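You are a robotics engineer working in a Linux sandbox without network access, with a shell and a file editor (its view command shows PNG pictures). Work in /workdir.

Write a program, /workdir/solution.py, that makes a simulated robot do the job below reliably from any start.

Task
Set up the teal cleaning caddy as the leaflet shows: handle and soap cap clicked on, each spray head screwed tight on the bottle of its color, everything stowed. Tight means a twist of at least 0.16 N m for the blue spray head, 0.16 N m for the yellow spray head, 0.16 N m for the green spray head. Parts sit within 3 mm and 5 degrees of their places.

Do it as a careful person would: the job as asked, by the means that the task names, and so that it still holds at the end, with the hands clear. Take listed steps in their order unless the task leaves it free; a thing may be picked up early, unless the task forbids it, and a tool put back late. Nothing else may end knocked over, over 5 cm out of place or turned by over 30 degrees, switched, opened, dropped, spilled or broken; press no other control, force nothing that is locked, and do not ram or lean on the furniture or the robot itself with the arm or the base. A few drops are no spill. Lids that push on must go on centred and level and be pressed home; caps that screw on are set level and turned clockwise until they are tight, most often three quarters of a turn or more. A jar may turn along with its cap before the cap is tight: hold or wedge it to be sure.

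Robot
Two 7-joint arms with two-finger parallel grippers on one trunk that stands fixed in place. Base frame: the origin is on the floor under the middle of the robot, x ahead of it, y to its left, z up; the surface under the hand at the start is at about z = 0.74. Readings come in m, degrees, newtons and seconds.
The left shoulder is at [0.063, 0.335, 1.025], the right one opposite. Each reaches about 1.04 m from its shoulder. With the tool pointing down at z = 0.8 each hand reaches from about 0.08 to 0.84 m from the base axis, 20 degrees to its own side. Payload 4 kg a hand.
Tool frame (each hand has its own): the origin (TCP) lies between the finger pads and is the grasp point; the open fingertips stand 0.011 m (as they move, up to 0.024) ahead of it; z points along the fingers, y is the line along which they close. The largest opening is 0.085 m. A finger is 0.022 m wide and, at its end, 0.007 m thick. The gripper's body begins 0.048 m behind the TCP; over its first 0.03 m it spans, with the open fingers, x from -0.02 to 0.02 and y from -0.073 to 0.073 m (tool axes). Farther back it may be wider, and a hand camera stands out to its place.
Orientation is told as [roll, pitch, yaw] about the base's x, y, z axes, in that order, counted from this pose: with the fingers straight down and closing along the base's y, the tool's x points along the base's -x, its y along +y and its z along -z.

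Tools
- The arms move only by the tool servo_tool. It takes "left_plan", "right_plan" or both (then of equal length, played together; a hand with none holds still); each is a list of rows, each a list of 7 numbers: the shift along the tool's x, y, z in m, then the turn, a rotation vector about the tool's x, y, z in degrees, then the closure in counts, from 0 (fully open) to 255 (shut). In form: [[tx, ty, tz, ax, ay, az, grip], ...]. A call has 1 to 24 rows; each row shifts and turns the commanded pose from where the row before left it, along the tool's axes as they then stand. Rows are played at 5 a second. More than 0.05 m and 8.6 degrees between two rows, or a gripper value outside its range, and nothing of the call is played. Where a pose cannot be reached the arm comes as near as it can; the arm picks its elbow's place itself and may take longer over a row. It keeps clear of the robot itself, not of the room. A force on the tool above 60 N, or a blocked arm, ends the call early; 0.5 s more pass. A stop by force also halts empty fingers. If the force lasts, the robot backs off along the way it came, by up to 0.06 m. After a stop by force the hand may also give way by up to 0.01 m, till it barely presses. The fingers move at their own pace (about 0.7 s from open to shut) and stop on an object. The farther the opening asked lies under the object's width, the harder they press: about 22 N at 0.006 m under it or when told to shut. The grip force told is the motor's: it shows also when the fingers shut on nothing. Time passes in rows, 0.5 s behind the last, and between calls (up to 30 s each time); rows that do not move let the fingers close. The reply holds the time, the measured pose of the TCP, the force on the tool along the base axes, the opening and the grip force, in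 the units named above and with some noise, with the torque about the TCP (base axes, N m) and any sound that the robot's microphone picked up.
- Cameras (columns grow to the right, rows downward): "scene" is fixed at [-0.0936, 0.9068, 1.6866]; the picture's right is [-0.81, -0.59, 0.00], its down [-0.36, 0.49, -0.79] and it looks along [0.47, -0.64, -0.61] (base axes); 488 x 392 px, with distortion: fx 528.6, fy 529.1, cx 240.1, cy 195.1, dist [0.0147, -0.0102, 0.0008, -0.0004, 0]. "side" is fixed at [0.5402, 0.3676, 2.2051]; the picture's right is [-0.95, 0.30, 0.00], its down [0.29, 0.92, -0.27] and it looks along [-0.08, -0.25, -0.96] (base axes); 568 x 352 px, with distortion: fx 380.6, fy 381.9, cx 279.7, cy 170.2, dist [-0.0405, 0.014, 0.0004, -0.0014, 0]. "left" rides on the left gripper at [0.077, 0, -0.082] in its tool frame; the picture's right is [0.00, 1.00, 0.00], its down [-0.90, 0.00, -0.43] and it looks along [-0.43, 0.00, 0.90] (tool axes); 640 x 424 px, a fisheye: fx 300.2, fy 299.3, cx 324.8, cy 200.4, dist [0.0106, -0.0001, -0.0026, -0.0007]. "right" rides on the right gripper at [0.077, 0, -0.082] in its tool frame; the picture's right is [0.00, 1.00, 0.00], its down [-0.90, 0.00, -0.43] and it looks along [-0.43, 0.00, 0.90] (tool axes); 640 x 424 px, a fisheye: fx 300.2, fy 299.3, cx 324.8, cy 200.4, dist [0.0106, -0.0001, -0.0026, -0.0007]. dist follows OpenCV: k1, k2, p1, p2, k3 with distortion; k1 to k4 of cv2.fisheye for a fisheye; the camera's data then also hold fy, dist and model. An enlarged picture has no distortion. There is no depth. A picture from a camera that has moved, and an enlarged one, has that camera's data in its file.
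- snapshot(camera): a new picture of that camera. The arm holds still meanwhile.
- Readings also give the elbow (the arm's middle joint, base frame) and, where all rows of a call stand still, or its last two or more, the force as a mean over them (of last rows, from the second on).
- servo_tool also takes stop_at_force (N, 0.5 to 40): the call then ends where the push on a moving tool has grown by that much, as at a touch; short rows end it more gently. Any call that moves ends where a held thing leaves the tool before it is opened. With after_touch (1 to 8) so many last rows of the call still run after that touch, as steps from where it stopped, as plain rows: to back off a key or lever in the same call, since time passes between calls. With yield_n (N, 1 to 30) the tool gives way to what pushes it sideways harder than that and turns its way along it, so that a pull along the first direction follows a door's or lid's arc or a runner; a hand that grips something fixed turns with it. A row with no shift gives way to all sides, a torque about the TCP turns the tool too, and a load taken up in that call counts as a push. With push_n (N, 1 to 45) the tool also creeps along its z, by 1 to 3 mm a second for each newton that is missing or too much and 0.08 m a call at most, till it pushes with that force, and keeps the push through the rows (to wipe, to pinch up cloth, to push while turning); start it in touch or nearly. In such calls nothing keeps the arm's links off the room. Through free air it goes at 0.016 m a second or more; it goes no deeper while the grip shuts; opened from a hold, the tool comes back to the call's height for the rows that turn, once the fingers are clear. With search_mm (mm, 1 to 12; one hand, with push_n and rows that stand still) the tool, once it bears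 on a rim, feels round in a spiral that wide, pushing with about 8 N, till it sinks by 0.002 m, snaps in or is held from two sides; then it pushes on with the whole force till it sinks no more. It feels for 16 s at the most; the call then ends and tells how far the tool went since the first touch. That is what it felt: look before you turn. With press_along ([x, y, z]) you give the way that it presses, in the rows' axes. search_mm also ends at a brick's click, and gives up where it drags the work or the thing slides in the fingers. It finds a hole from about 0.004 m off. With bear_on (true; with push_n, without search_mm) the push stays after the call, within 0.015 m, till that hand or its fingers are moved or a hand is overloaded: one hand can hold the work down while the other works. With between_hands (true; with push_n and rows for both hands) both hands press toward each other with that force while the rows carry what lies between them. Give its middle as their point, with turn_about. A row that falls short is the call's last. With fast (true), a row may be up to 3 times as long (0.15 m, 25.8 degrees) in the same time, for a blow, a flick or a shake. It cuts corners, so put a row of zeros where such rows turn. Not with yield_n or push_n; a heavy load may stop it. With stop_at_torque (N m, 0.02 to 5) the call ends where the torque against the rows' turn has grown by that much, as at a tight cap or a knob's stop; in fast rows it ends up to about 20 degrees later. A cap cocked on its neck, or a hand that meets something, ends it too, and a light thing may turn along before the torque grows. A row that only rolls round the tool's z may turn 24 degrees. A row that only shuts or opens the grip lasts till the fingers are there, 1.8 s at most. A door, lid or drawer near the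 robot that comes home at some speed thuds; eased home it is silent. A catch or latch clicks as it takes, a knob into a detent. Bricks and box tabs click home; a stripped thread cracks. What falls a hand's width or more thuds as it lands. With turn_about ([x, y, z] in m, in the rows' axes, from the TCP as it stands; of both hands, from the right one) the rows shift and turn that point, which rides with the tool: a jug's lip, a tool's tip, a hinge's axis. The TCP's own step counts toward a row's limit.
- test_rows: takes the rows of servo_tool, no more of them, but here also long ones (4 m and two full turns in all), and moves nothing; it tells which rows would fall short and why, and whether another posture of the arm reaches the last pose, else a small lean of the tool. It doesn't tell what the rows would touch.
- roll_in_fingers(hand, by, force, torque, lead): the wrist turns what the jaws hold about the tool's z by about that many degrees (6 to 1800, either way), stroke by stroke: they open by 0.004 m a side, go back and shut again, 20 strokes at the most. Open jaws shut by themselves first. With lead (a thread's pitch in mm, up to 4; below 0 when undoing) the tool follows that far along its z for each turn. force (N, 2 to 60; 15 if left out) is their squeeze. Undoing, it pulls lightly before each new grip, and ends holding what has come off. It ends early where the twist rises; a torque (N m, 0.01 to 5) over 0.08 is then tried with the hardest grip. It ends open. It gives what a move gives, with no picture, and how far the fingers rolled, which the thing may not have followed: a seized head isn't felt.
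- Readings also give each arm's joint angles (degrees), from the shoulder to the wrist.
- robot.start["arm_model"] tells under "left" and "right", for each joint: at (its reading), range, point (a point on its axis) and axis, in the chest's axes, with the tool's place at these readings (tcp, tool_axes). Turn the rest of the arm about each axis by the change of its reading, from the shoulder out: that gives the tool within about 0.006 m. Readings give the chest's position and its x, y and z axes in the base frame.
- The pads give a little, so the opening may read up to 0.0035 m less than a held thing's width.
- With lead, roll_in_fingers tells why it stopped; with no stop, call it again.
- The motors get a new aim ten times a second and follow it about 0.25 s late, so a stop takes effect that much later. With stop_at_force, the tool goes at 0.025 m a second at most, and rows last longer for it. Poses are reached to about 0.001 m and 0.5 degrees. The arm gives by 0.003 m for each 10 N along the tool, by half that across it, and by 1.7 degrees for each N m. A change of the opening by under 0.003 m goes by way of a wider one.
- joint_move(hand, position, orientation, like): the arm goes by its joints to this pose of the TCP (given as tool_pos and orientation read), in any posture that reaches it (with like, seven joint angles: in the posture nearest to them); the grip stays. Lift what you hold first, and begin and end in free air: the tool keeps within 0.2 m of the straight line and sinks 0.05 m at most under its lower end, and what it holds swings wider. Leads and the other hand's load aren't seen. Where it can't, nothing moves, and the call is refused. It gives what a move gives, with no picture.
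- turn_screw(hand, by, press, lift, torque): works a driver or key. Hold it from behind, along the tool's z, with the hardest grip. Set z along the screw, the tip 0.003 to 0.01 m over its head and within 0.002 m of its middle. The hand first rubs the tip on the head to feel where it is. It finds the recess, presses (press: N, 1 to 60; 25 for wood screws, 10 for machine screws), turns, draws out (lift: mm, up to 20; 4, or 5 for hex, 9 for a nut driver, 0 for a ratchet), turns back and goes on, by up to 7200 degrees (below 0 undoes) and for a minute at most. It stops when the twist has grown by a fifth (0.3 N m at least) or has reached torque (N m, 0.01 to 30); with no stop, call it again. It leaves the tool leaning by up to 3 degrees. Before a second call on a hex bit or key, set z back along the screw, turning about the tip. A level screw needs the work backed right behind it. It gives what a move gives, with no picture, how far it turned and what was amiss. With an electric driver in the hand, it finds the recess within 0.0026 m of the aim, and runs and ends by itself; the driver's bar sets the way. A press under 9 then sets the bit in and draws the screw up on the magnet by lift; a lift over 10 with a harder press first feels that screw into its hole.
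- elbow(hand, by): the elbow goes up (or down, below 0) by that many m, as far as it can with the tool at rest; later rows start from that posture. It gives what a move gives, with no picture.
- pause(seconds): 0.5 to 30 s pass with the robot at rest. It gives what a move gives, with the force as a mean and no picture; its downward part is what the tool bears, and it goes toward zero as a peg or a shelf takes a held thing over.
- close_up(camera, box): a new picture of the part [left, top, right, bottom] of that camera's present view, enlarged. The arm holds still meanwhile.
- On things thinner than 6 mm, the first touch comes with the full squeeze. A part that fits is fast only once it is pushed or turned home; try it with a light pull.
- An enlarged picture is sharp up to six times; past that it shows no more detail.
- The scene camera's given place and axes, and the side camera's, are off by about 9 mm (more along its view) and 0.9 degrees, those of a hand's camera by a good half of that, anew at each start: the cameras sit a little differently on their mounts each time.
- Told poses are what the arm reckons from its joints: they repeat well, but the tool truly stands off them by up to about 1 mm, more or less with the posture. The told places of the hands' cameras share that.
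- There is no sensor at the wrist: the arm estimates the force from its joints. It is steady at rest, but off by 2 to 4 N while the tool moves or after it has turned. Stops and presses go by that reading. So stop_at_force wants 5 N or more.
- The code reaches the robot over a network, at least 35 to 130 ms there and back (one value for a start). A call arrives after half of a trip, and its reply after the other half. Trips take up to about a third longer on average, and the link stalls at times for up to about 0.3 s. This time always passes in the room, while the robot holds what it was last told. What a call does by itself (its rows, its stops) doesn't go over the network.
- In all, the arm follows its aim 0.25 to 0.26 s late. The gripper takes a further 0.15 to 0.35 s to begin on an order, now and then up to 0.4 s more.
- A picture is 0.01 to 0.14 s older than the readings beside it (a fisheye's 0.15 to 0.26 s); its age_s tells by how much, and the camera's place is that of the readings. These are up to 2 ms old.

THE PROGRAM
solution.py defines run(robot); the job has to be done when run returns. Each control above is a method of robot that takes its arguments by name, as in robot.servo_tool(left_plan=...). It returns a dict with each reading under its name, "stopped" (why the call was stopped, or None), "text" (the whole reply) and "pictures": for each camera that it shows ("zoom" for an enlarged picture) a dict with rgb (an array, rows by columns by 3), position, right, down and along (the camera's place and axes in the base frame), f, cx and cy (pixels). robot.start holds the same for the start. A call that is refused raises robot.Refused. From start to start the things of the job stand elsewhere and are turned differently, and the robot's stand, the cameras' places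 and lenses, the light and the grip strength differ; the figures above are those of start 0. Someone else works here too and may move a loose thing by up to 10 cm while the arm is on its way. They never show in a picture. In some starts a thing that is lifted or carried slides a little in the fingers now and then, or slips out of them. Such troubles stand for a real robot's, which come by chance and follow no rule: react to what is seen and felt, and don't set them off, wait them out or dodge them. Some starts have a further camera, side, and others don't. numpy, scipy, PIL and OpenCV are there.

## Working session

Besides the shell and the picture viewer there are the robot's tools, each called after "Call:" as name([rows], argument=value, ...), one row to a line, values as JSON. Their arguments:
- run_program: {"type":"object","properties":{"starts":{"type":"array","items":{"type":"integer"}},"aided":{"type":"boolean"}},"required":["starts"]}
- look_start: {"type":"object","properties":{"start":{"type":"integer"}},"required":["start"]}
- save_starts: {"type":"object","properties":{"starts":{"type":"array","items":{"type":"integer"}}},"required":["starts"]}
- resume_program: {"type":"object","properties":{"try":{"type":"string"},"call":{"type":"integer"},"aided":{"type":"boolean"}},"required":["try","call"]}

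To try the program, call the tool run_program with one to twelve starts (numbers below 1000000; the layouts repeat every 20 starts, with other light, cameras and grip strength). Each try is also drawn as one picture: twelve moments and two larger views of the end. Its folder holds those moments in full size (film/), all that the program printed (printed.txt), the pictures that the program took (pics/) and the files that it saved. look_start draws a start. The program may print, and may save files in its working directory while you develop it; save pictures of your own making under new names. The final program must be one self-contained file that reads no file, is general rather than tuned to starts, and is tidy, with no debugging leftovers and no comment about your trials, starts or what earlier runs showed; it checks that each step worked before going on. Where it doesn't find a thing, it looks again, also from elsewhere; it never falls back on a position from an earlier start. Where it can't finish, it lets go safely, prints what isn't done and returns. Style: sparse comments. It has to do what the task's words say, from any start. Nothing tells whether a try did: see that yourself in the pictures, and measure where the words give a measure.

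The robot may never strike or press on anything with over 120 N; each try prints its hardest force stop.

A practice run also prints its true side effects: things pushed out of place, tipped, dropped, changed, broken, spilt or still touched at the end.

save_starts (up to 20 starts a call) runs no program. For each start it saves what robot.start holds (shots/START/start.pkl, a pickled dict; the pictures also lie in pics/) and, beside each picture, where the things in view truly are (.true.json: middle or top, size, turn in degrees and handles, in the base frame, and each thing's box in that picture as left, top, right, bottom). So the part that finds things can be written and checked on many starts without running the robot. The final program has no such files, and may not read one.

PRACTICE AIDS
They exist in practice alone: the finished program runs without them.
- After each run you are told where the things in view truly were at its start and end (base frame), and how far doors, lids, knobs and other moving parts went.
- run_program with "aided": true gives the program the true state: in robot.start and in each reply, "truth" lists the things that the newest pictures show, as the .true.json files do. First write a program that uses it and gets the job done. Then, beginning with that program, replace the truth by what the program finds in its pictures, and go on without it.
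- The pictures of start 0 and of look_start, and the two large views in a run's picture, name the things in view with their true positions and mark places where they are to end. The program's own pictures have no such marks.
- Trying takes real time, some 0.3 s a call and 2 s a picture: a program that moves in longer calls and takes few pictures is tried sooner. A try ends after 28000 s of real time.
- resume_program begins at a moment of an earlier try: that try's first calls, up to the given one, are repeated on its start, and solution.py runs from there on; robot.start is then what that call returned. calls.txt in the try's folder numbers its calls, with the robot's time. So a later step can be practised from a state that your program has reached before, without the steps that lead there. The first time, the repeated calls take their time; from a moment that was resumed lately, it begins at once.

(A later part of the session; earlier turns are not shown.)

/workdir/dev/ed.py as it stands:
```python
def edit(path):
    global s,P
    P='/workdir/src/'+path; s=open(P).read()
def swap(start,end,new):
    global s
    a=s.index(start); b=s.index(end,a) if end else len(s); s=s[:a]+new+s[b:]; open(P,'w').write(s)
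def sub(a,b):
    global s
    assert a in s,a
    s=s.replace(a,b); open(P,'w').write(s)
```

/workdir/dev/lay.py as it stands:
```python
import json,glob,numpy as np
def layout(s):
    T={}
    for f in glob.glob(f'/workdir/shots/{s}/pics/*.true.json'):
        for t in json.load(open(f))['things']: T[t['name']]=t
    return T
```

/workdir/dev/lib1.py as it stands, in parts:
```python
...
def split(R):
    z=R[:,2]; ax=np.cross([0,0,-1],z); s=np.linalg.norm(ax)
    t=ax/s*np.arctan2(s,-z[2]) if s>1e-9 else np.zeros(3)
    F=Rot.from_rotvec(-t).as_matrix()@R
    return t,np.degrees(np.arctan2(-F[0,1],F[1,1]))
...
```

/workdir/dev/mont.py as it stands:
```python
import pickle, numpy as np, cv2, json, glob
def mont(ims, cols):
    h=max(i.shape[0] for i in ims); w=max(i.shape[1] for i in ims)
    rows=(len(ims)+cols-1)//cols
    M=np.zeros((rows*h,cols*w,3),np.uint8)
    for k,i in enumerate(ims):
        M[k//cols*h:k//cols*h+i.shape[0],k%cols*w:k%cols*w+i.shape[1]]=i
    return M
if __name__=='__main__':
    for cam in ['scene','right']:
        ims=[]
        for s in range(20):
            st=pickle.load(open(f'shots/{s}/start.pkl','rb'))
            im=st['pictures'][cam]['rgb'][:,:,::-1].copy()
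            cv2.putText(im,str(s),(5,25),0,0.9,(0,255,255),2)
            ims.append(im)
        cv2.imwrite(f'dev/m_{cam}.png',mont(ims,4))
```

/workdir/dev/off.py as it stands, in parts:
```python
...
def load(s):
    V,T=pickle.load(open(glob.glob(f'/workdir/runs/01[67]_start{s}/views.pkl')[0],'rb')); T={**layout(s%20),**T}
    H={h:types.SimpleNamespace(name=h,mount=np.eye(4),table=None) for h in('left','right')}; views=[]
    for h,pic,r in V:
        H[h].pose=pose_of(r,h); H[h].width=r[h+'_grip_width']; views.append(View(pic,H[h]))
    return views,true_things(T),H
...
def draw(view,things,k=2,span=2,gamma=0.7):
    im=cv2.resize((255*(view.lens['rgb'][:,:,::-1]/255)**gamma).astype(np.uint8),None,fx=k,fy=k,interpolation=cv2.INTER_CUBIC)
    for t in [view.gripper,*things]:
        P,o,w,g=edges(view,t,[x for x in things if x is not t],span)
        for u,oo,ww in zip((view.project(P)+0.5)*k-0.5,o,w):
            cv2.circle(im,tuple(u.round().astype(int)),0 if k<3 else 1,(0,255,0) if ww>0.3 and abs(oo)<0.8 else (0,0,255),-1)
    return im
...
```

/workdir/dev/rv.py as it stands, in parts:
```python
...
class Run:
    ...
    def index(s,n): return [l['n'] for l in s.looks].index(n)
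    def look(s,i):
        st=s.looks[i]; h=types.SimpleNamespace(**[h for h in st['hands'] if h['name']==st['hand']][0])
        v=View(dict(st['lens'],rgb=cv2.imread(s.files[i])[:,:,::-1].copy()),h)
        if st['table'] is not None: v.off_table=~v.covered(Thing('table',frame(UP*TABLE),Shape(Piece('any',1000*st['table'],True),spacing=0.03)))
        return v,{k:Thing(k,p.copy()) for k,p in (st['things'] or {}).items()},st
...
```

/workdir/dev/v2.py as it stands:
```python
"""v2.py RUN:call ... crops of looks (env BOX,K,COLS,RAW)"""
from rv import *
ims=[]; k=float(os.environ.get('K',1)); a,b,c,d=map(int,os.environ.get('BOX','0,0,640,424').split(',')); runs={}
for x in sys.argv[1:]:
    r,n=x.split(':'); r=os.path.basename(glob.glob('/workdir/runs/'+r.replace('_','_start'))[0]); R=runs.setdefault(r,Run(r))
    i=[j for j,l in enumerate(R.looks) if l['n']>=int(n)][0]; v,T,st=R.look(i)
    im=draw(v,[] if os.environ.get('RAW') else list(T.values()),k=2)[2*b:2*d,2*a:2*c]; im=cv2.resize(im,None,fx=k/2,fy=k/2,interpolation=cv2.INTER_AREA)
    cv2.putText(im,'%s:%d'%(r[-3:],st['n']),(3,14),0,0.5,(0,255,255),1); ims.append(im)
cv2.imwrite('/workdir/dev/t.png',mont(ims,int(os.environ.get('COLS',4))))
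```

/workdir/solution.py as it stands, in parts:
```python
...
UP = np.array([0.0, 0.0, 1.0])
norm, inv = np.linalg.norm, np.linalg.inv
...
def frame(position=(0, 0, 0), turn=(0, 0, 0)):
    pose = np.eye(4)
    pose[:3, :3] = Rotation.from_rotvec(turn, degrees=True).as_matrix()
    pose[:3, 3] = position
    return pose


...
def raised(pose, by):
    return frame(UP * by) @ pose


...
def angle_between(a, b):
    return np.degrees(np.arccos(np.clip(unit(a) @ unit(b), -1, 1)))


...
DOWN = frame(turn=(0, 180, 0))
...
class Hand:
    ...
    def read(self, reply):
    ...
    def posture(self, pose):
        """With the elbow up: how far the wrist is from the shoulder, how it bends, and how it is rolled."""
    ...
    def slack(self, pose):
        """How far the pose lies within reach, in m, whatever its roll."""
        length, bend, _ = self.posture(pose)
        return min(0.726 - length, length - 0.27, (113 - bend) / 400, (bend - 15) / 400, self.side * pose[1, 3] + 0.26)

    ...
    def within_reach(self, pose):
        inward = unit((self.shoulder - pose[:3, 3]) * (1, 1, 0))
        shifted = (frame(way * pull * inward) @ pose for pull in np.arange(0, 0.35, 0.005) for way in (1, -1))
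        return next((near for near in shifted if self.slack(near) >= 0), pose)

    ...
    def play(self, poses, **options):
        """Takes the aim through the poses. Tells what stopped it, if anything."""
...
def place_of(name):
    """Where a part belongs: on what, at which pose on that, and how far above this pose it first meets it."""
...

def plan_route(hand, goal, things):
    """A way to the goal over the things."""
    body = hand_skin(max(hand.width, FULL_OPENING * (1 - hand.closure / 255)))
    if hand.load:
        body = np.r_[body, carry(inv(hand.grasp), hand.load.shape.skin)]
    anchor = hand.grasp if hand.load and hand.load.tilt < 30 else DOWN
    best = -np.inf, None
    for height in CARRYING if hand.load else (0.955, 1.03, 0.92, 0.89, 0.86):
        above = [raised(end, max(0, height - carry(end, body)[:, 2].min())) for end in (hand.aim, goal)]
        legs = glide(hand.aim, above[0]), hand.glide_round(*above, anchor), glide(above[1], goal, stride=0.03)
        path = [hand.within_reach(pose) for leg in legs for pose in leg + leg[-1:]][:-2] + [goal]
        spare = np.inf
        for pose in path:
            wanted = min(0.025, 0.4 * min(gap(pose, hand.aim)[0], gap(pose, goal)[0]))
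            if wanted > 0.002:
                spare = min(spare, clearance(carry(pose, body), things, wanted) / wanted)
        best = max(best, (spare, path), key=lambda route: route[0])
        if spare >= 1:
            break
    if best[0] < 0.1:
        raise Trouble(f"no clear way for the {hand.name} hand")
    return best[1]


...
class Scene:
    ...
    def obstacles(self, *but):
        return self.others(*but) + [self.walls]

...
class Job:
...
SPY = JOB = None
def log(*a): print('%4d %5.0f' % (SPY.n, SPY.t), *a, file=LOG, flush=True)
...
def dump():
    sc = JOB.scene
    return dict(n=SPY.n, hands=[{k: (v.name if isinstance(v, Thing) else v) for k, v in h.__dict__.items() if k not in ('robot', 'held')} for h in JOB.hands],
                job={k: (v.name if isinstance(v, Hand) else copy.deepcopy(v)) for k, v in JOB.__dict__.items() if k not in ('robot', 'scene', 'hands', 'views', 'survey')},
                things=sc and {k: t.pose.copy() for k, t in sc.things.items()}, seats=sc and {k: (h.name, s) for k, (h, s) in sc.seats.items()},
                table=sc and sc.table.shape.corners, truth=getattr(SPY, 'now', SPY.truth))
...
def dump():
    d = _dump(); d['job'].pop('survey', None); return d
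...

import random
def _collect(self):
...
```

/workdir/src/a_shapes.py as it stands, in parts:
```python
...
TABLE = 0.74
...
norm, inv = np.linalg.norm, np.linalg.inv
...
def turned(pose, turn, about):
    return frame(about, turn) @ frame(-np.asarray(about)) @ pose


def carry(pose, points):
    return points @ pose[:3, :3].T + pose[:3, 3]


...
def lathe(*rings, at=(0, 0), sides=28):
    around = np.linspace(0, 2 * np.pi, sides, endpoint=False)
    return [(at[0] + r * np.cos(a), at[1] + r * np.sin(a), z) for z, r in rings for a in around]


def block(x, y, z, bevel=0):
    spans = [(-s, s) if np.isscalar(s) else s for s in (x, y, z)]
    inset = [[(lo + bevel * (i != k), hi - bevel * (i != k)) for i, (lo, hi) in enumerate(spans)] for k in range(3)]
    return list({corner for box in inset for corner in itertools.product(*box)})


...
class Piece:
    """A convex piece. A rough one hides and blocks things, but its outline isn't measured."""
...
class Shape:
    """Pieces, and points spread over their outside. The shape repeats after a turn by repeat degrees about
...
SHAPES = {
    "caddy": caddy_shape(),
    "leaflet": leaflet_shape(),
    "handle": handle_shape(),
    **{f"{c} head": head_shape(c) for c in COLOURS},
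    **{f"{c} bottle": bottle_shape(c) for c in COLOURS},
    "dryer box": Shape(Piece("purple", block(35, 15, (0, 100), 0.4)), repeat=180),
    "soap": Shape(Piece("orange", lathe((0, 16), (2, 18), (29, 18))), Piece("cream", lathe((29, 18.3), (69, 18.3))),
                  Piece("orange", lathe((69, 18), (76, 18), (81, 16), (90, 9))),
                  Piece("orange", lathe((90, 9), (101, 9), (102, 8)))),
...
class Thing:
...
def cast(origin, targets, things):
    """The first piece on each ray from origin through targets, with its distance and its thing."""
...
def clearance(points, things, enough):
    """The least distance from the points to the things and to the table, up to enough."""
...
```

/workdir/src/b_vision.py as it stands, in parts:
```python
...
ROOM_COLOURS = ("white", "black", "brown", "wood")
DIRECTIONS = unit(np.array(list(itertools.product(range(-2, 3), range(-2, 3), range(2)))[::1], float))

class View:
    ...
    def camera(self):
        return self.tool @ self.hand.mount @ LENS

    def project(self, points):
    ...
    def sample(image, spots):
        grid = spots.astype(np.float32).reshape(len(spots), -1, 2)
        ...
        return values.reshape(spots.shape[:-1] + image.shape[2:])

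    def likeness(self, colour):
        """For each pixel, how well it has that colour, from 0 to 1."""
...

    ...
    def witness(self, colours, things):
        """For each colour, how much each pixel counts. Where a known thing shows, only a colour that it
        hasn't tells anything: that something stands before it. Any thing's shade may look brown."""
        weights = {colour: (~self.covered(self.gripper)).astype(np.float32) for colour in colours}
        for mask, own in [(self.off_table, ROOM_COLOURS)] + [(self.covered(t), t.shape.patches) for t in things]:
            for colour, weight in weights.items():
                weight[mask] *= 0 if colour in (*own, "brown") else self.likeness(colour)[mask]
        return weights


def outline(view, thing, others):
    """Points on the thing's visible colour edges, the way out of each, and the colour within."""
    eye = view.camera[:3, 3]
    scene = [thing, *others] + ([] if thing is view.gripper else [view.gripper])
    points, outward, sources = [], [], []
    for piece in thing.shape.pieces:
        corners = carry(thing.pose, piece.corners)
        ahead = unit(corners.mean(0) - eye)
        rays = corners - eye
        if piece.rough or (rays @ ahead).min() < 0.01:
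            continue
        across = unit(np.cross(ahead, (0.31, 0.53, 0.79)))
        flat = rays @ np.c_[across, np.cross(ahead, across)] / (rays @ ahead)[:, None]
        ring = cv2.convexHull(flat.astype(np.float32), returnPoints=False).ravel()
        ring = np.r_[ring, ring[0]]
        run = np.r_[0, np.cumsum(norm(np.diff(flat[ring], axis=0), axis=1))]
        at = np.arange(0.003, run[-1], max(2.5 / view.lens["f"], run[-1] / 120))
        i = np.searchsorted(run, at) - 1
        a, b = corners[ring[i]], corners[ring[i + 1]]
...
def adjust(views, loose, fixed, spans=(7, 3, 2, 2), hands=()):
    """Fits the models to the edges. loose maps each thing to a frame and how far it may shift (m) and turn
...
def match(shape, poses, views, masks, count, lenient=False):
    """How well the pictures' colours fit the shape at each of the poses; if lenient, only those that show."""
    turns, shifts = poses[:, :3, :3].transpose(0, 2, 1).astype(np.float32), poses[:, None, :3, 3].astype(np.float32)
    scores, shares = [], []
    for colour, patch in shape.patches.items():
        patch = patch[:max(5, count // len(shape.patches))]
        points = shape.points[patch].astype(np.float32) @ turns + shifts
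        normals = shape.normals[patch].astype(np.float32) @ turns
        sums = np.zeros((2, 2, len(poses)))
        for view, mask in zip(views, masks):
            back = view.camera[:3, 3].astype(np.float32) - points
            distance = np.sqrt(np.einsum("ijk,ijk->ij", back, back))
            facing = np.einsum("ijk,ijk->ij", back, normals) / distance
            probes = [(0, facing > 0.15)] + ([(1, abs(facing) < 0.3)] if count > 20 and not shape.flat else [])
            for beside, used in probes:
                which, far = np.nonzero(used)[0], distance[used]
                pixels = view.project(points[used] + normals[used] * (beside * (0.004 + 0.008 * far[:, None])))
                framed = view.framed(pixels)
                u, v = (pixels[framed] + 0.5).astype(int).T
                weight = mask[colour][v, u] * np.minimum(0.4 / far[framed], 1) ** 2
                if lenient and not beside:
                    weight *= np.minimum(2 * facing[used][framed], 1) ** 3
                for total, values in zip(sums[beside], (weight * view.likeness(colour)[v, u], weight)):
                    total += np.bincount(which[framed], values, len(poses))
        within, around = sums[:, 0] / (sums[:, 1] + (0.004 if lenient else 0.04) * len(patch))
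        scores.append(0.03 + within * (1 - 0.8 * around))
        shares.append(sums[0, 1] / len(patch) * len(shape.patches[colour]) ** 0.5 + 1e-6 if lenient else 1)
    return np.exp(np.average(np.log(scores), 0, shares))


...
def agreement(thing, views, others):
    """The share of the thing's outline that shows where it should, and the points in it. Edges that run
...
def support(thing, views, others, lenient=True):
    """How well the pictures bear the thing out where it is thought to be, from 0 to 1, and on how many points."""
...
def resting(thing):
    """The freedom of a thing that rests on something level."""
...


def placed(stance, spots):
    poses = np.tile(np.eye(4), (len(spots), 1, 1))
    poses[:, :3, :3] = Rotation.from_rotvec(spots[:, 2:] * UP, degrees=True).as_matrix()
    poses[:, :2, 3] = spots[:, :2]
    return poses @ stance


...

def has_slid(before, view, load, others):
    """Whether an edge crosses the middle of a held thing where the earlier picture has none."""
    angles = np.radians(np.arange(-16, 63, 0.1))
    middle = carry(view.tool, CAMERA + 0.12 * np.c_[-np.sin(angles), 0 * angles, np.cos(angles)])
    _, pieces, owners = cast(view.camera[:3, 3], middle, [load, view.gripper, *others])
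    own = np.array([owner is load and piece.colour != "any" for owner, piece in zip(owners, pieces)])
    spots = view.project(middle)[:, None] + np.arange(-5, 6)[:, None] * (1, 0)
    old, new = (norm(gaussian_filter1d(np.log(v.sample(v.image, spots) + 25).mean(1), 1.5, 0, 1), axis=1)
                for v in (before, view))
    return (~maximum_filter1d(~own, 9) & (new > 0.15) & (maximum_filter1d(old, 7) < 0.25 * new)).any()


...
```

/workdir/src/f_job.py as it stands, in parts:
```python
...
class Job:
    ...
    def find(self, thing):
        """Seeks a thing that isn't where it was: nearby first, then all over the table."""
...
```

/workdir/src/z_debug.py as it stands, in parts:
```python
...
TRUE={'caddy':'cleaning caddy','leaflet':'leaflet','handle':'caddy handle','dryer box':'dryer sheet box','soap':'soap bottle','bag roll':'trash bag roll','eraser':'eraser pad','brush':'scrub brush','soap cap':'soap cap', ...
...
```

View /workdir/dev/t.png

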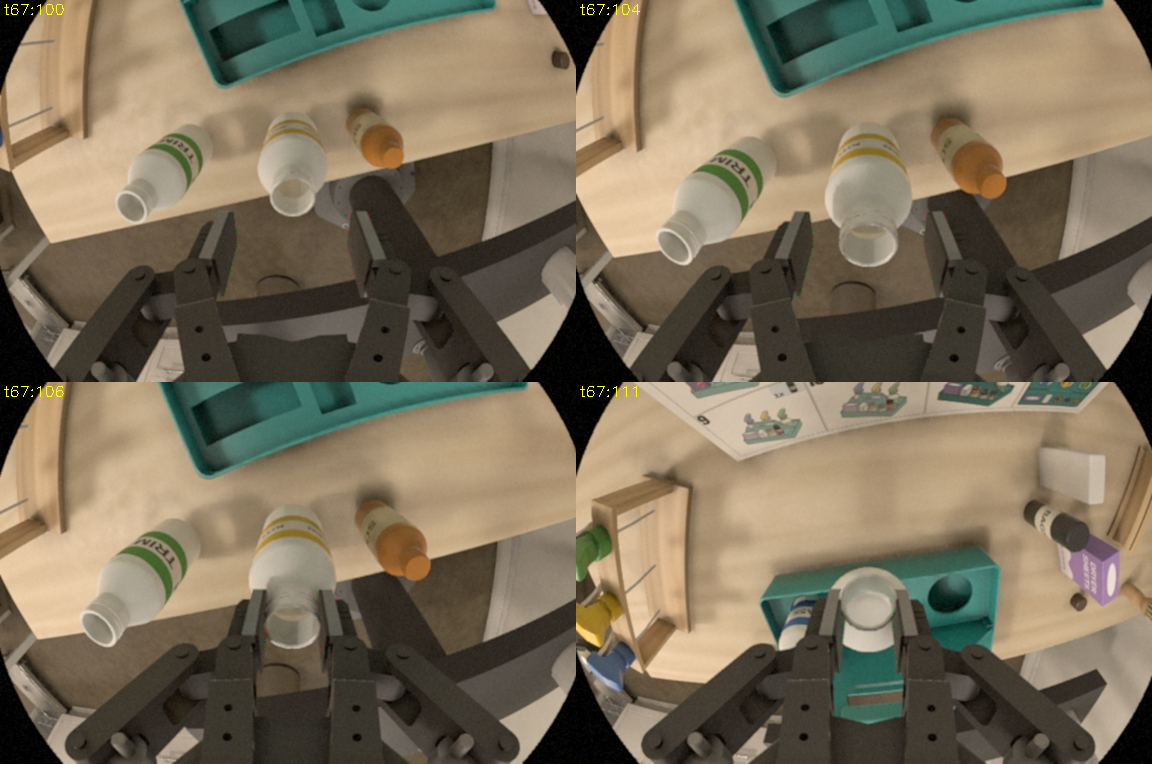

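```bash
cd /workdir && cat > dev/x3.py <<'EOF'

def _replay(self):
    hand = self.hands[0]; sc = self.scene; place = place_of('yellow bottle')
    goal = hand.within_reach(frame((0.6845, 0.1095, 0.9448)) @ frame(turn=(0, 0, GOALYAW)) @ DOWN)
    path = PATH
    for i in range(0, len(path), 3):
        hand.play(path[i:i + 3]); hand.look()
        log('at', 1000 * hand.pose[:3, 3], 'bottle', SPY.truth['yellow spray bottle']['centre'], SPY.truth['yellow spray bottle']['tilt'], 'caddy', SPY.truth['cleaning caddy']['centre'])
Job.run = _replay
EOF
cat > dev/q8.py <<'EOF'
from rv import *
import off
R=Run('026_start67'); st=R.looks[R.index(106)]
src=open('/workdir/solution.py').read().split('import random')[0]
G={}; os.chdir('/tmp'); exec(src,G)
job=G['restore'](st,None); G['JOB']=job
class S: n=t=0
G['SPY']=S
hand=job.hands[0]; hand.aim=raised(hand.aim,0.02); hand.pose=hand.aim; hand.load.pose=hand.pose@inv(hand.grasp)
end=[h for h in R.looks[R.index(111)]['hands'] if h['name']=='left'][0]['aim']
path=G['plan_route'](hand,end,job.scene.obstacles(hand.load)+[job.hands[1].body])
np.set_printoptions(suppress=True,precision=0)
for p in path: print(1000*p[:3,3], 1000*(p@inv(hand.grasp))[:3,3], round(angle_between(p[:3,2],-UP)), round(hand.posture(p)[2]), round(1000*hand.slack(p)))
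pickle.dump(path,open('/tmp/path.pkl','wb'))
EOF
cd dev && python3 q8.py; cat off.py | head -40
```

```text
[466. 184. 940.] [465. 184. 799.] 0 5 109
[466. 184. 978.] [465. 184. 837.] 0 5 119
[ 466.  184. 1017.] [465. 184. 876.] 0 5 103
[ 466.  184. 1055.] [465. 184. 914.] 0 5 86
[ 466.  184. 1094.] [465. 184. 953.] 0 5 69
[ 466.  184. 1132.] [465. 184. 991.] 0 5 52
[ 466.  184. 1171.] [ 465.  184. 1030.] 0 5 33
[ 466.  184. 1171.] [ 465.  184. 1030.] 0 5 33
[ 502.  171. 1171.] [ 501.  171. 1030.] 0 6 26
[ 539.  159. 1171.] [ 538.  159. 1030.] 0 7 16
[ 570.  148. 1171.] [ 569.  148. 1030.] 0 8 3
[ 574.  148. 1171.] [ 573.  148. 1030.] 0 9 1
[ 573.  149. 1171.] [ 572.  149. 1030.] 0 10 2
[ 571.  149. 1171.] [ 570.  150. 1030.] 0 11 2
[ 571.  149. 1171.] [ 570.  150. 1030.] 0 11 2
[ 604.  138. 1143.] [ 603.  138. 1002.] 0 11 2
[ 628.  129. 1114.] [627. 130. 974.] 0 11 3
[ 647.  123. 1086.] [646. 123. 945.] 0 11 1
[ 661.  118. 1058.] [660. 118. 917.] 0 11 2
[ 675.  113. 1030.] [674. 113. 889.] 0 11 2
[ 684.  109. 1001.] [683. 110. 860.] 0 11 4
[684. 109. 973.] [683. 110. 832.] 0 11 15
[684. 109. 945.] [683. 110. 804.] 0 11 25
"""offline helpers"""
import sys,pickle,glob,time,types
sys.path.insert(0,'/workdir/dev')
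from mont import mont
from lay import layout
for _f in sorted(glob.glob('/workdir/src/[a-x]_*.py')): exec(compile(open(_f).read(),_f,'exec'))
TRUE={'caddy':'cleaning caddy','leaflet':'leaflet','handle':'caddy handle','dryer box':'dryer sheet box','soap':'soap bottle','bag roll':'trash bag roll','eraser':'eraser pad','brush':'scrub brush','soap cap':'soap cap','stand':'drying stand','holder':'slotted holder'}
for _c in COLOURS: TRUE[_c+' head']=_c+' spray head'; TRUE[_c+' bottle']=_c+' spray bottle'
def true_things(T):
    out={}
    for n,k in TRUE.items():
        if k in T:
            t=T[k]; P=frame([*t['centre'][:2],t['foot_top_z'][0]],(0,0,t['yaw']+(90 if n=='holder' else 0)))
            if 'head' in n: P=P@frame((0.013,0,0.1))
            out[n]=Thing(n,P)
    return out
def pose_of(r,h):
    P=frame(r[h+'_tool_pos']); P[:3,:3]=Rotation.from_euler('xyz',r[h+'_orientation'],degrees=True).as_matrix(); return P@DOWN
def load(s):
    V,T=pickle.load(open(glob.glob(f'/workdir/runs/01[67]_start{s}/views.pkl')[0],'rb')); T={**layout(s%20),**T}
    H={h:types.SimpleNamespace(name=h,mount=np.eye(4),table=None) for h in('left','right')}; views=[]
    for h,pic,r in V:
        H[h].pose=pose_of(r,h); H[h].width=r[h+'_grip_width']; views.append(View(pic,H[h]))
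    return views,true_things(T),H
STARTS=[20,21,22,23,24,25,27,28,29,31,32,36]
def draw(view,things,k=2,span=2,gamma=0.7):
    im=cv2.resize((255*(view.lens['rgb'][:,:,::-1]/255)**gamma).astype(np.uint8),None,fx=k,fy=k,interpolation=cv2.INTER_CUBIC)
    for t in [view.gripper,*things]:
        P,o,w,g=edges(view,t,[x for x in things if x is not t],span)
        for u,oo,ww in zip((view.project(P)+0.5)*k-0.5,o,w):
            cv2.circle(im,tuple(u.round().astype(int)),0 if k<3 else 1,(0,255,0) if ww>0.3 and abs(oo)<0.8 else (0,0,255),-1)
    return im
class Zoom(View):
    def __init__(s,pic,table):
        s.told=np.eye(4); s.told[:3]=np.array([pic[k] for k in("right","down","along","position")]).T
        h=types.SimpleNamespace(pose=s.told@inv(LENS),width=0.085,mount=np.eye(4),table=np.float32(table)); View.__init__(s,pic,h)
    def project(s,P):
        l=carry(inv(s.told),P); return l[...,:2]/np.maximum(l[...,2:],1e-3)*s.lens['f']+[s.lens['cx'],s.lens['cy']]
def yaw_of(P): return bearing_of(P[:,0])
NEW=[40,42,43,46,47,48,50,53,54,55,56,58]
```

```bash
cd /workdir && awk '$1>=20 && $1<=52' runs/026_start72/log.txt | grep -v "travel\|jaws" | sed -E 's/ +/ /g' | cut -c1-150; grep -h "stroke\|short" runs/026_start72/log.txt | sed -E 's/ +/ /g; s/\[[0-9. ]+\]//' | cut -c1-130; awk '$1>=62 && $1<=68' runs/026_start66/log.txt | sed -E 's/ +/ /g' | cut -c1-150
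```

```text
 20 70 measure handle 0.3 -> (0.5216 207) by [ 0.5 -0. -0. ] 0.1 err [ 0.1 -1.1 0.1] yaw 0.9 tilt 0.0/1
 26 79 measure caddy 0.42 -> (0.691 253) by [-0.3 0.2 -0.1] -0.1 err [-0.3 -0.3 -0.3] yaw -0.1 tilt 0.0/0
 26 79 TROUBLE the handle has slid
 26 79 RECOVER 
 27 81 FIT handle
 27 81 check_load right None -> None err [-0.4 1.1 77.7] yaw -0.1 tilt 0.2/0
 32 91 PARK left
 33 95 inspect right -> 0.5997 handle base [0.1 0.2 9.1] turn [-0.1 0.3 0. ] err [-0.3 0.3 -0.7] yaw -0.1 tilt 0.1/0
 37 102 measure caddy 0.42 -> (0.6786 268) by [-0.1 0.2 -0. ] 0.0 err [-0.3 -0.1 -0.3] yaw -0.0 tilt 0.0/0
 37 102 check_load right -> None err [-0.3 1. -1.2] yaw -0.1 tilt 0.2/0
 39 105 feel right [510.7 64.6 977.7] -> False lag [-0.1 0.3 -0.3] w 14.1/24 F [ 0.7 -0.8 0.1]
 41 107 measure caddy 0.42 -> (0.6806 233) by [ 0.2 -0.2 -0.1] 0.0 err [-0.1 -0.3 -0.4] yaw -0.0 tilt 0.0/0
 41 107 check_load right -> None err [-0.3 0.1 -0.8] yaw -0.1 tilt 0.2/0
 43 111 heard: snap
 43 111 feel right [510.9 64.4 912.6] -> False lag [-0.3 -0.4 2.4] w 14.1/24 F [-2.7 -2.9 3. ]
 44 112 short -0.6
 44 112 RELEASE right caddy [0. 0. 4.]
 47 116 measure caddy -> (0.6888 226) by [-0.4 -0.4 -0.1] -0.1 err [-0.5 0.3 -0.5] yaw -0.1 tilt 0.0/0
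 47 116 measure handle -> (0.1836 16) by [0. 0. 0.] -0.0 err [-0.5 0.3 -1. ] yaw -0.1 tilt 0.0/0
 47 116 FIT blue bottle
 47 116 plan_move blue bottle caddy (caddy [-82. 47. 4.] 0.036) 0.02 -> (0.1006 left pitch 0 w 27 open 57 roll -7) 
 47 116 PARK right
 52 128 measure blue bottle 0.3 -> (0.6375 251) by [-0.2 0.3 -0. ] -0.0 err [-0.6 0.5 0.2] yaw 0.0 tilt 0.0/0
 44 112 short -0.6
 74 157 short 0.5
 97 189 short 0.6
 120 222 short 1.0
 145 262 short 0.7
 158 281 stroke left  -14.82 110.1 0 -> None z 870.7 lag [-0. -0.3 0.1] w 19.5/24 F [-1.2 0.8 0.8]
 159 286 stroke left  109.8 -114.9 10 -> None z 868.7 lag [ 2.3 -1.2 6.1] w 19.5/25 F [ 0.1 1.4 11.8]
 160 291 stroke left  -114.8 110.1 0 -> None z 873.5 lag [ 0.5 -0.5 0.8] w 19.5/25 F [0.8 2. 0.7]
 161 296 stroke left  110.4 -114.9 10 -> None z 866.9 lag [2.8 0.4 6.4] w 19.5/25 F [ 1. 1.4 10.9]
 162 300 stroke left  -114.8 110.1 0 -> None z 871.6 lag [ 1.8 -0.7 0.7] w 19.5/25 F [0.2 2.3 1.5]
 163 305 stroke left  110.1 -114.9 40 -> None z 862.2 lag [ 5.2 -0.5 20.6] w 19.5/25 F [-0.3 4.8 31.9]
 164 310 stroke left  -114.8 110.1 0 -> None z 866.9 lag [ 1.5 -0.2 0.7] w 19.5/24 F [0.1 2.4 0. ]
 165 314 stroke left  109.9 -52.3 40 -> None z 861.7 lag [ 5.5 -1.4 24.8] w 19.5/25 F [ 0.1 2.3 36.4]
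 166 316 stroke left  -52.12 -54.86 0 -> None z 866.8 lag [1.3 0.2 1.1] w 19.5/25 F [ 1.5 -1.6 0.6]
 167 318 stroke left  -54.82 -54.82 40 -> None z 861.4 lag [ 5.6 -2.3 24.9] w 19.5/25 F [-2.6 1.9 39. ]
 168 322 stroke left  -54.72 -94.82 40 -> None z 861.2 lag [ 6.6 -2.7 24.9] w 19.5/25 F [-2.5 1. 38.7]
 169 327 stroke left  -94.22 110.1 0 -> None z 866.0 lag [2.2 0.2 0.8] w 19.5/24 F [-1.8 1.3 -0.1]
 170 332 stroke left  110 -70.02 40 -> None z 861.4 lag [ 7.7 -0.2 25.4] w 19.5/25 F [-0.5 1.4 33.9]
 171 334 stroke left  -69.72 -54.86 0 -> None z 866.1 lag [ 2.3 -0.6 0.7] w 19.5/25 F [ 0.6 -0.6 -2. ]
 172 336 stroke left  -55.12 -55.12 40 -> None z 861.6 lag [ 7. -2.5 25.2] w 19.5/24 F [-3.2 0.7 37.2]
 173 337 stroke left  -55.12 -95.12 40 -> stopped in row 3 (left hand): the torque grew by the amount asked; the commanded pose is
 174 339 stroke left  -55.62 0 0 -> None z 865.5 lag [ 0.1 -1.5 -0.5] w 19.5/25 F [ 0.8 -1.3 -0.7]
 175 340 stroke left  -0.318 0 0 -> None z 862.1 lag [ 0.7 -1.2 0.1] w 19.5/24 F [0.3 0.8 0.7]
 64 164 travel right [ 490.4 -229.6 808.9] -> None [ 21. 36. 12. 106. -10. 39. 12.]
 65 164 measure soap cap 0.3 -> (0.5288 71) by [-0.3 0.2 -0. ] -0.0 
 67 167 stopped: stopped in row 7 (right hand): touch
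 67 167 feel right [ 490.1 -229.5 767.9] 10 -> True lag [0. 0. 0.] w 56.7/0 F [ 1.5 -0.2 0.1]
 67 167 TROUBLE the hand met something on its way to the soap cap
 68 168 jaws right 0.06 -> None lag [-1. -0.2 -0.2] w 60.8/0 F [1.8 0.5 0.3]
```

```bash
cd /workdir
cd dev && grep -h "measure dryer box\|measure soap cap" ../runs/026_start69/log.txt | cut -c1-60; grep -h "TRUTH" ../runs/025*/log.txt | head -20 | cut -c1-120; grep -h "FIT soap cap" ../runs/025*/log.txt;  BOX=220,90,430,300 K=1.4 RAW=1 COLS=4 python3 v2.py 026_69:149 026_69:151 026_69:62 026_69:65
```

```text
  63   170   measure soap cap 0.3 -> (0.567 68) by [-0.1 -0.
  67   175   measure soap cap 0.3 -> (0.473 87) by [-0.6 -0.
 148   346   measure dryer box 0.3 -> (0.7349 120) by [ 0.2 
 154   353   measure dryer box 0.3 -> (0.6273 120) by [-0.5 
 213   441   TRUTH blue spray head moved [ 18. -14.  -6.] yaw -105 tilt 0
 248   504   TRUTH cleaning caddy moved [-45.  10.   0.] yaw 2 tilt 0
 248   504   TRUTH blue spray bottle moved [-48.  13.   0.] yaw 2 tilt 0
 248   504   TRUTH yellow spray bottle moved [-162.   91.  185.] yaw 32 tilt 1
 248   504   TRUTH green spray bottle moved [-40.  12.   0.] yaw 0 tilt 0
 248   504   TRUTH soap bottle moved [-10.   0.   0.] yaw 3 tilt 0
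 248   504   TRUTH caddy handle moved [-45.  10.   0.] yaw 2 tilt 0
 248   504   TRUTH blue spray head moved [-48.  13.   0.] yaw 3 tilt 0
 255   517   TRUTH yellow spray bottle moved [157. -88. -65.] yaw -32 tilt 0
 261   532   TRUTH yellow spray bottle moved [-244.  543.  107.] yaw 59 tilt 18
 270   559   TRUTH yellow spray bottle moved [  88. -454.  -37.] yaw -27 tilt 0
 276   570   TRUTH yellow spray bottle moved [111. -76. -68.] yaw -30 tilt 0
 281   579   TRUTH yellow spray bottle moved [   6.   -3. -106.] yaw 0 tilt 0
 289   590   TRUTH yellow spray bottle moved [  0.   4. -16.] yaw 0 tilt 0
 343   790   TRUTH blue spray bottle moved [ 4. -1.  0.] yaw 0 tilt 0
 343   790   TRUTH yellow spray bottle moved [ 1. -4.  0.] yaw 31 tilt 0
 343   790   TRUTH yellow spray head moved [ 3.  3. -6.] yaw 30 tilt 0
 430  1021   TRUTH green spray head moved [ 18. -14.  -6.] yaw -105 tilt 0
 488  1121   TRUTH dryer sheet box moved [0. 5. 0.] yaw -1 tilt 0
 206   421   TRUTH blue spray head moved [-7. -7. -6.] yaw -45 tilt 0
 528  1201 FIT soap cap
 453   881 FIT soap cap
 470   976 FIT soap cap
 480  1004 FIT soap cap
```

View /workdir/dev/t.png

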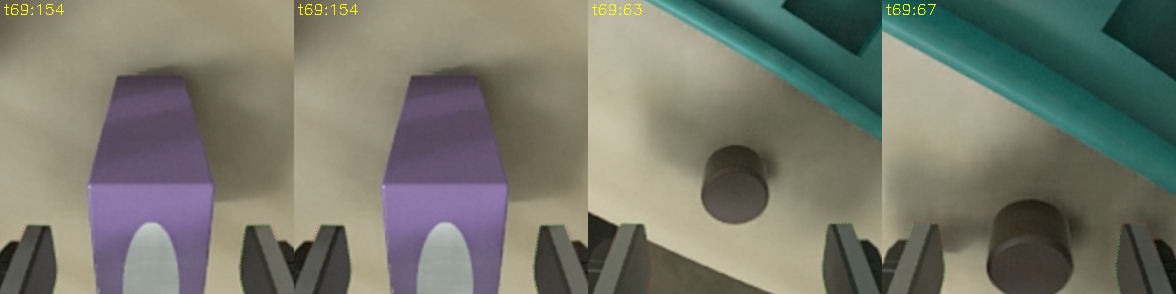

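```bash
cd /workdir/dev && export OMP_NUM_THREADS=1 && cat > q9.py <<'EOF'
from rv import *
for r,n in (('026_start69',148),('026_start69',154)):
    R=Run(r); v,T,st=R.look(R.index(n)); b=T['dryer box']; adjust([v],{b:resting(b)},[])
    x,y=np.meshgrid(np.arange(-34,34.1,.25),np.arange(-14,14.1,.25)); P=carry(b.pose,np.stack([x,y,0*x+100],-1)/1000)
    w=v.sample(v.likeness('white'),v.project(P)); m=w>0.5; print(x[m].min(),x[m].max(),y[m].min(),y[m].max(),w[m].mean(), m.sum()/16/np.pi)
EOF
python3 q9.py; cat t8.py; cat t15.py
```

```text
-23.75 23.5 -7.5 7.0 0.97661924 169.77853554327936
-23.75 24.0 -7.5 7.25 0.98266447 175.68716280556598
from off import *
np.set_printoptions(linewidth=200,suppress=True)
ORDER=['caddy','handle','blue head','yellow head','green head','blue bottle','yellow bottle','green bottle','dryer box','soap','bag roll','brush','leaflet','eraser','soap cap']
for s in map(int,sys.argv[1:]):
    t0=time.time(); V,T,H=load(s); hands=list(H.values())
    for h in hands: find_mount([v for v in V if v.hand is h])
    F=[]; tb=find_table(V); [setattr(v,"off_table",~v.covered(tb)) for v in V]; out=[]; c=tb.shape.corners; area=(c[:,0].min(),c[:,0].max(),c[:,1].min(),c[:,1].max())
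    for n in ORDER:
        z=TABLE+(0.12 if 'head' in n else 0.006 if n=='handle' else 0)
        t,sc=search(n,frame((0,0,z)),area,V,F); F.append(t)
        if n=='caddy': adjust(V,{t:resting(t)},[],(3,2,2),hands)
        e=1000*norm(t.place-T[n].place) if n in T else -1; rp=t.shape.repeat
        ey=abs((yaw_of(t.pose)-yaw_of(T[n].pose)+rp/2)%rp-rp/2) if rp and n in T else 0
        other=max([b for a,b in search.all if norm(a.place-t.place)>0.01 or (rp==360 and abs(wrap(yaw_of(a.pose)-yaw_of(t.pose)))>20)]+[0])
        out.append('%s%s %.2f/%.2f'%(n[0]+n.split()[-1][:2],' **%.0fmm %.0fd'%(e,ey) if e>4 or ey>4 else '',sc,other))
    print(s,'%.0fs'%(time.time()-t0),' '.join(out).replace('0.','.'),F[12].place[:2].round(3),round(yaw_of(F[12].pose)),round(area[1],2),flush=True)
from off import *
np.set_printoptions(linewidth=200,suppress=True,precision=3)
for s in map(int,sys.argv[2:]):
    V,T,H=load(int(s)); hands=list(H.values()); n=[k for k in T if k.endswith(sys.argv[1])][0]
    for h in hands: find_mount([v for v in V if v.hand is h])
    sc=Scene(V); adjust(V,{T['caddy']:resting(T['caddy'])},[],(3,2,2),hands)
    O=[t for k,t in T.items() if k!=n]; t0=time.time()
    t,score=search(n,usual_stance(n),sc.area,V,O); d=[norm(a.place-T[n].place)<.005 for a,b in search.all]
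    print(s,'%.2f%s'%(score,'' if norm(t.place-T[n].place)<.005 else '**'),'#%d'%(d+[True]).index(True),'/%.2f'%max([b for (a,b),x in zip(search.all,d) if not x]+[0]),'%.0fs'%(time.time()-t0),end=' | ',flush=True)
```

```bash
cd /workdir && cp -r src src_bak1 && cat > /tmp/e1.py <<'EOF'
exec(open('/workdir/dev/ed.py').read())
edit('a_shapes.py')
sub('''    "dryer box": Shape(Piece("purple", block(35, 15, (0, 100), 0.4)), repeat=180),
''','''    "dryer box": Shape(Piece("purple", block(35, 15, (0, 100), 0.4)),
                       Piece("white", np.multiply(lathe((100, 1), (100.8, 1)), (24, 7.3, 1)), True), repeat=180),
''')
edit('b_vision.py')
sub("range(2)))[::1], float))","range(2))), float))")
sub('''        return weights


def outline(''','''        return weights

    def sight(self, colours, things):
        """The like for a thing that may lie on the others, with how far each pixel sees."""
        lens, (height, width) = self.lens, self.image.shape[:2]
        matrix = np.array([[lens["f"], 0, lens["cx"]], [0, lens["fy"], lens["cy"]], [0, 0, 1]])
        pixels = np.stack(np.meshgrid(np.arange(0.5, width, 2), np.arange(0.5, height, 2)), -1)
        flat = cv2.fisheye.undistortPoints(pixels.reshape(1, -1, 2), matrix, np.array(lens["dist"], float))[0]
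        depth, _, owners = cast(self.camera[:3, 3], carry(self.camera, np.c_[flat, np.ones(len(flat))]), things)

        def spread(values):
            return cv2.resize(values.reshape(pixels.shape[:2]).astype(np.float32), (width, height), interpolation=0)

        weights = self.witness(colours, [])
        for colour, weight in weights.items():
            alike = [owners == t for t in things if colour in (*t.shape.patches, "brown") or t.name == "leaflet"]
            weight *= 1 - cv2.dilate(spread(np.any([owners == self, *alike], axis=0)), np.ones((5, 5)))
        return {**weights, "depth": spread(depth) + 0.003}


def outline(''')
sub('''                if lenient and not beside:
''','''                if "depth" in mask:
                    weight *= far[framed] < mask["depth"][v, u]
                if lenient and not beside:
''')
sub('''def has_slid(''','''def tumbled(shape, area, views, masks, count, rng):
    """Random poses, each with a point of the shape at a spot where the pictures show that point's colour."""
    steps = [np.arange(low, high, 0.007) for low, high in (area[:2], area[2:], (TABLE + 0.007, TABLE + 0.17))]
    spots = np.stack(np.meshgrid(*steps), -1).reshape(-1, 3).astype(np.float32)
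    sums = {colour: np.zeros((2, len(spots))) for colour in shape.patches}
    for view, mask in zip(views, masks):
        pixels = view.project(spots)
        framed = view.framed(pixels)
        u, v = (pixels[framed] + 0.5).astype(int).T
        visible = norm(spots[framed] - view.camera[:3, 3], axis=1) < mask["depth"][v, u]
        for colour, total in sums.items():
            total[:, framed] += visible * mask[colour][v, u] * [view.likeness(colour)[v, u], np.ones(len(u))]
    poses = np.tile(np.eye(4), (len(sums), count // len(sums), 1, 1))
    for batch, (colour, (shown, seen)) in zip(poses, sums.items()):
        odds = (shown / (seen + 1)) ** 6 + 1e-20
        batch[:, :3, :3] = Rotation.from_quat(rng.normal(size=(len(batch), 4))).as_matrix()
        points = shape.points[rng.choice(shape.patches[colour], len(batch))]
        batch[:, :3, 3] = rng.choice(spots, len(batch), p=odds / odds.sum()) - np.einsum("ijk,ik->ij", batch[:, :3, :3], points)
    return poses.reshape(-1, 4, 4)


def search_fallen(name, area, views, others):
    """Seeks a thing that may lie anyhow, also on others. Gives the best find and its support."""
    shape, rng = SHAPES[name], np.random.default_rng(0)
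    masks = [view.sight(shape.patches, others) for view in views]

    def rate(poses, count):
        poses[:, 2, 3] -= np.minimum((poses[:, 2, :3] @ shape.corners.T).min(1) + poses[:, 2, 3] - TABLE, 0)
        return np.concatenate([match(shape, poses[i:i + 5000], views, masks, count) for i in range(0, len(poses), 5000)])

    def jostled(poses, size):
        moves = np.tile(np.eye(4), (len(poses), 1, 1))
        scale = size * rng.uniform(0.2, 1.5, (len(poses), 1))
        moves[:, :3, :3] = Rotation.from_rotvec(rng.normal(size=(len(poses), 3)) * scale, degrees=True).as_matrix()
        moves[:, :3, 3] = rng.normal(size=(len(poses), 3)) * scale * 0.0005
        return poses @ frame(shape.middle) @ moves @ frame(-shape.middle)

    poses = tumbled(shape, area, views, masks, 30000, rng)
    scores = rate(poses, 40)
    for keep, count, size in ((800, 60, 14), (300, 90, 10), (120, 150, 6), (40, 240, 3)):
        poses = poses[np.argsort(-scores)[:keep]]
        for _ in range(4):
            brood = np.concatenate([poses, jostled(np.tile(poses, (9, 1, 1)), size)])
            rated = rate(brood, count).reshape(10, keep)
            poses, scores = brood[rated.argmax(0) * keep + np.arange(keep)], rated.max(0)
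    finds, tried = [(None, 0)], []
    for pose in poses[np.argsort(-scores)]:
        if len(tried) < 8 and all(norm(carry(pose, shape.middle) - t.middle) > 0.008 or
                                  angle_between(pose[:3, 2], t.pose[:3, 2]) > 10 for t in tried):
            tried.append(Thing(name, pose))
            for flip in ((0, 0, 0), (180, 0, 0)):
                thing = Thing(name, pose @ turned(np.eye(4), flip, shape.middle))
                for spans in ((7, 4, 3), (3, 2, 2)):
                    adjust(views, {thing: unbound(thing)}, others, spans)
                skin = carry(thing.pose, shape.skin)
                if clearance(skin, others, 0.01) < 0.006 and skin[:, 2].min() > TABLE - 0.004:
                    colours = match(shape, thing.pose[None], views, masks, 300)[0]
                    finds.append((thing, np.sqrt(agreement(thing, views, others)[0] * colours)))
    search_fallen.all = finds[1:]
    return max(finds, key=lambda find: find[1])


def has_slid(''')
sub('''def placed(stance, spots):''','''def unbound(thing):
    return thing.pose @ frame(thing.shape.middle), (0.005, 0.005, 0.005, 6, 6, 6 if thing.shape.repeat else 0.01)


def placed(stance, spots):''')
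EOF
python3 /tmp/e1.py && cat > dev/f1.py <<'EOF'
"""f1.py RUN [names]: tumbled search on the forced drops; others from the truth where upright"""
from rv import *
import re
np.set_printoptions(suppress=True,precision=1,linewidth=200)
def cases(run):
    R=Run(run); L=open(R.dir+'/log.txt').read()
    for a,name,at,b in re.findall(r'(\d+) +\d+ DROPPED (.*?) (?:high|low) frac \S+ \[(.*?)\].*?\n *(\d+) +\d+ LANDED',L,re.S):
        idx=[i for i,l in enumerate(R.looks) if int(a)<l['n']<=int(b)]; looks=[R.look(i) for i in idx]
        truth={}
        for l in R.looks[:idx[-1]+1]: truth.update(l['truth'])
        t=truth[TRUE[name]]
        if t['centre'][2]>0.7: yield name,np.array(at.split(),float)/1000,[l[0] for l in looks],looks[-1][1],t,truth
if __name__=='__main__':
    run='026_start'+sys.argv[1]; ims=[]
    for name,at,views,T,t,truth in cases(run):
        if sys.argv[2:] and name.split()[-1] not in sys.argv[2:]: continue
        others=[x for k,x in T.items() if k not in TRUE or TRUE[k] not in truth or norm(x.middle-truth[TRUE[k]]['centre'])<0.02 or k=='leaflet']
        t0=time.time(); c=t['centre']; th,sc=search_fallen(name,(c[0]-.2,c[0]+.25,c[1]-.27,c[1]+.2),views,others)
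        if th is None: print(name,'none'); continue
        rest=max([s for x,s in search_fallen.all if norm(x.middle-th.middle)>0.01 or angle_between(x.pose[:3,2],th.pose[:3,2])>20]+[0])
        far=max([s for x,s in search_fallen.all if norm(x.middle-th.middle)>0.04]+[0])
        print('%-13s %.2f/%.2f/%.2f err %s tilt %.0f/%d  %.0fs'%(name,sc,rest,far,1000*(th.middle-c),th.tilt,t['tilt'],time.time()-t0),flush=True)
        for v in views:
            im=draw(v,[th],k=2); u=(v.project(np.array([c]))[0]*2).astype(int); im=cv2.copyMakeBorder(im,300,300,300,300,0); u=u.clip(0,[1280,848])+300; r=int(np.clip(800*th.shape.radius/norm(v.camera[:3,3]-c),60,290))
            ims.append(cv2.resize(im[u[1]-r:u[1]+r,u[0]-r:u[0]+r],(150,150),interpolation=cv2.INTER_AREA))
    cv2.imwrite(f'/workdir/dev/f{sys.argv[1]}.png',mont(ims,8))
EOF
cd dev && export OMP_NUM_THREADS=1 OPENBLAS_NUM_THREADS=1 && (timeout 550 python3 f1.py 69 > /tmp/f69.txt 2>&1 & timeout 550 python3 f1.py 66 > /tmp/f66.txt 2>&1; wait); cat /tmp/f69.txt /tmp/f66.txt
```

```text
brush         0.68/0.30/0.00 err [ 0.5  1.5 -2.2] tilt 88/87  4s
bag roll      0.65/0.61/0.00 err [0.3 0.2 0.6] tilt 60/60  5s
soap cap      0.35/0.32/0.00 err [245.  -35.2   5.6] tilt 45/0  4s
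soap          0.69/0.54/0.00 err [ 0.3 -0.3 -0.5] tilt 91/90  5s
eraser        0.64/0.64/0.00 err [ 0.1  0.7 -0.3] tilt 180/0  4s
dryer box none
green head    0.74/0.47/0.36 err [-0.9  0.1 -0.4] tilt 69/70  6s
yellow head   0.72/0.37/0.00 err [-0.2  0.4 -1.7] tilt 112/113  6s
green bottle  0.71/0.61/0.25 err [0.4 0.6 1.3] tilt 0/0  8s
yellow bottle 0.73/0.54/0.00 err [0.3 0.4 0.4] tilt 91/90  5s
blue bottle   0.80/0.57/0.00 err [ 1.   0.2 -1.3] tilt 91/90  4s
handle        0.78/0.41/0.00 err [ 0.3  0.1 -0.6] tilt 55/55  4s
brush         0.78/0.00/0.00 err [ 0.7 -0.5 -1.7] tilt 88/87  4s
soap          0.75/0.00/0.00 err [ 0.6 -0.9 -0.6] tilt 1/0  5s
eraser        0.72/0.71/0.00 err [ 0.5  0.  -0. ] tilt 0/0  5s
dryer box     0.42/0.31/0.00 err [-0.2 -0.1 -0.8] tilt 88/90  5s
green head    0.66/0.37/0.00 err [ 1.   1.1 -1. ] tilt 99/100  6s
yellow head   0.34/0.31/0.31 err [-9.7 14.  25.8] tilt 106/0  6s
blue head     0.33/0.28/0.25 err [-13.5  45.1 -16.3] tilt 116/174  6s
green bottle  0.63/0.52/0.00 err [ 0.8 -0.5  1.4] tilt 1/0  6s
blue bottle   0.50/0.24/0.24 err [ 1.2 -0.2  0.6] tilt 0/0  7s
handle        0.45/0.32/0.00 err [-46.2  44.5  71. ] tilt 31/91  5s
```

View /workdir/dev/f66.png

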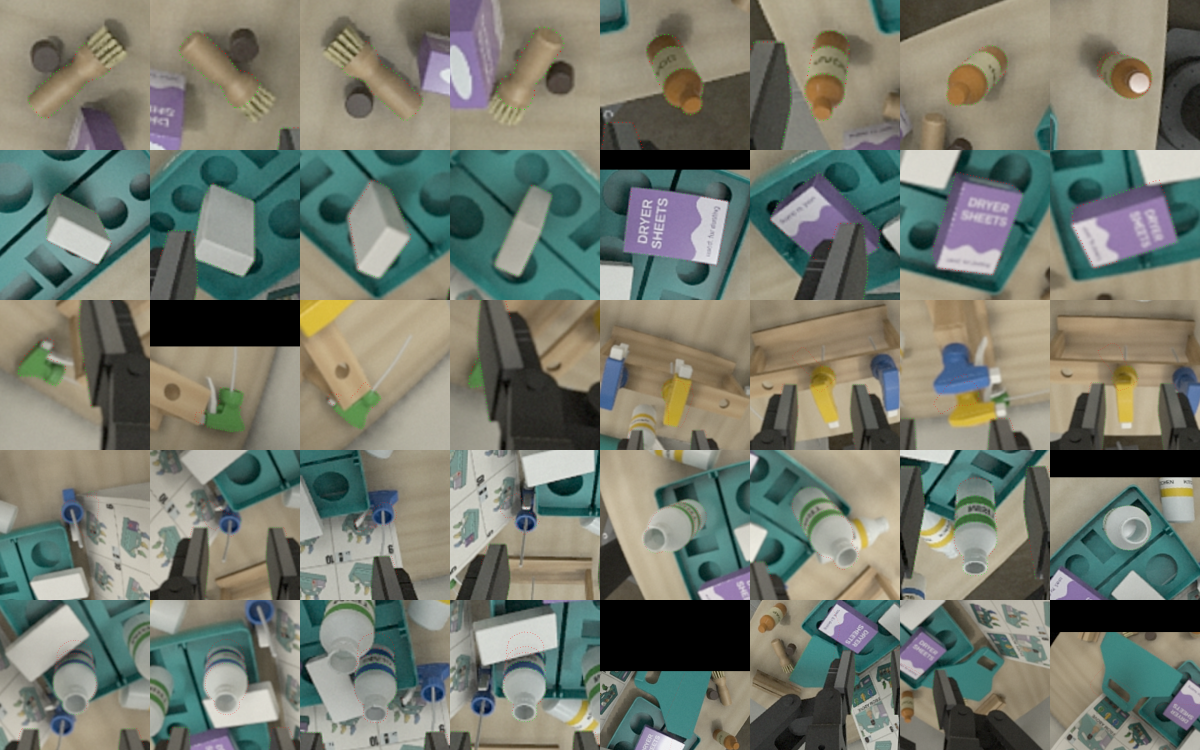

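```bash
cd /workdir/dev && K=0.55 RAW=1 COLS=4 python3 v2.py 026_69:162 026_69:165 026_69:168 026_69:171 026_66:319 026_66:323 026_66:327 026_66:330 026_66:226 026_66:231 026_66:236 026_66:239
```

```text
(no output)
```

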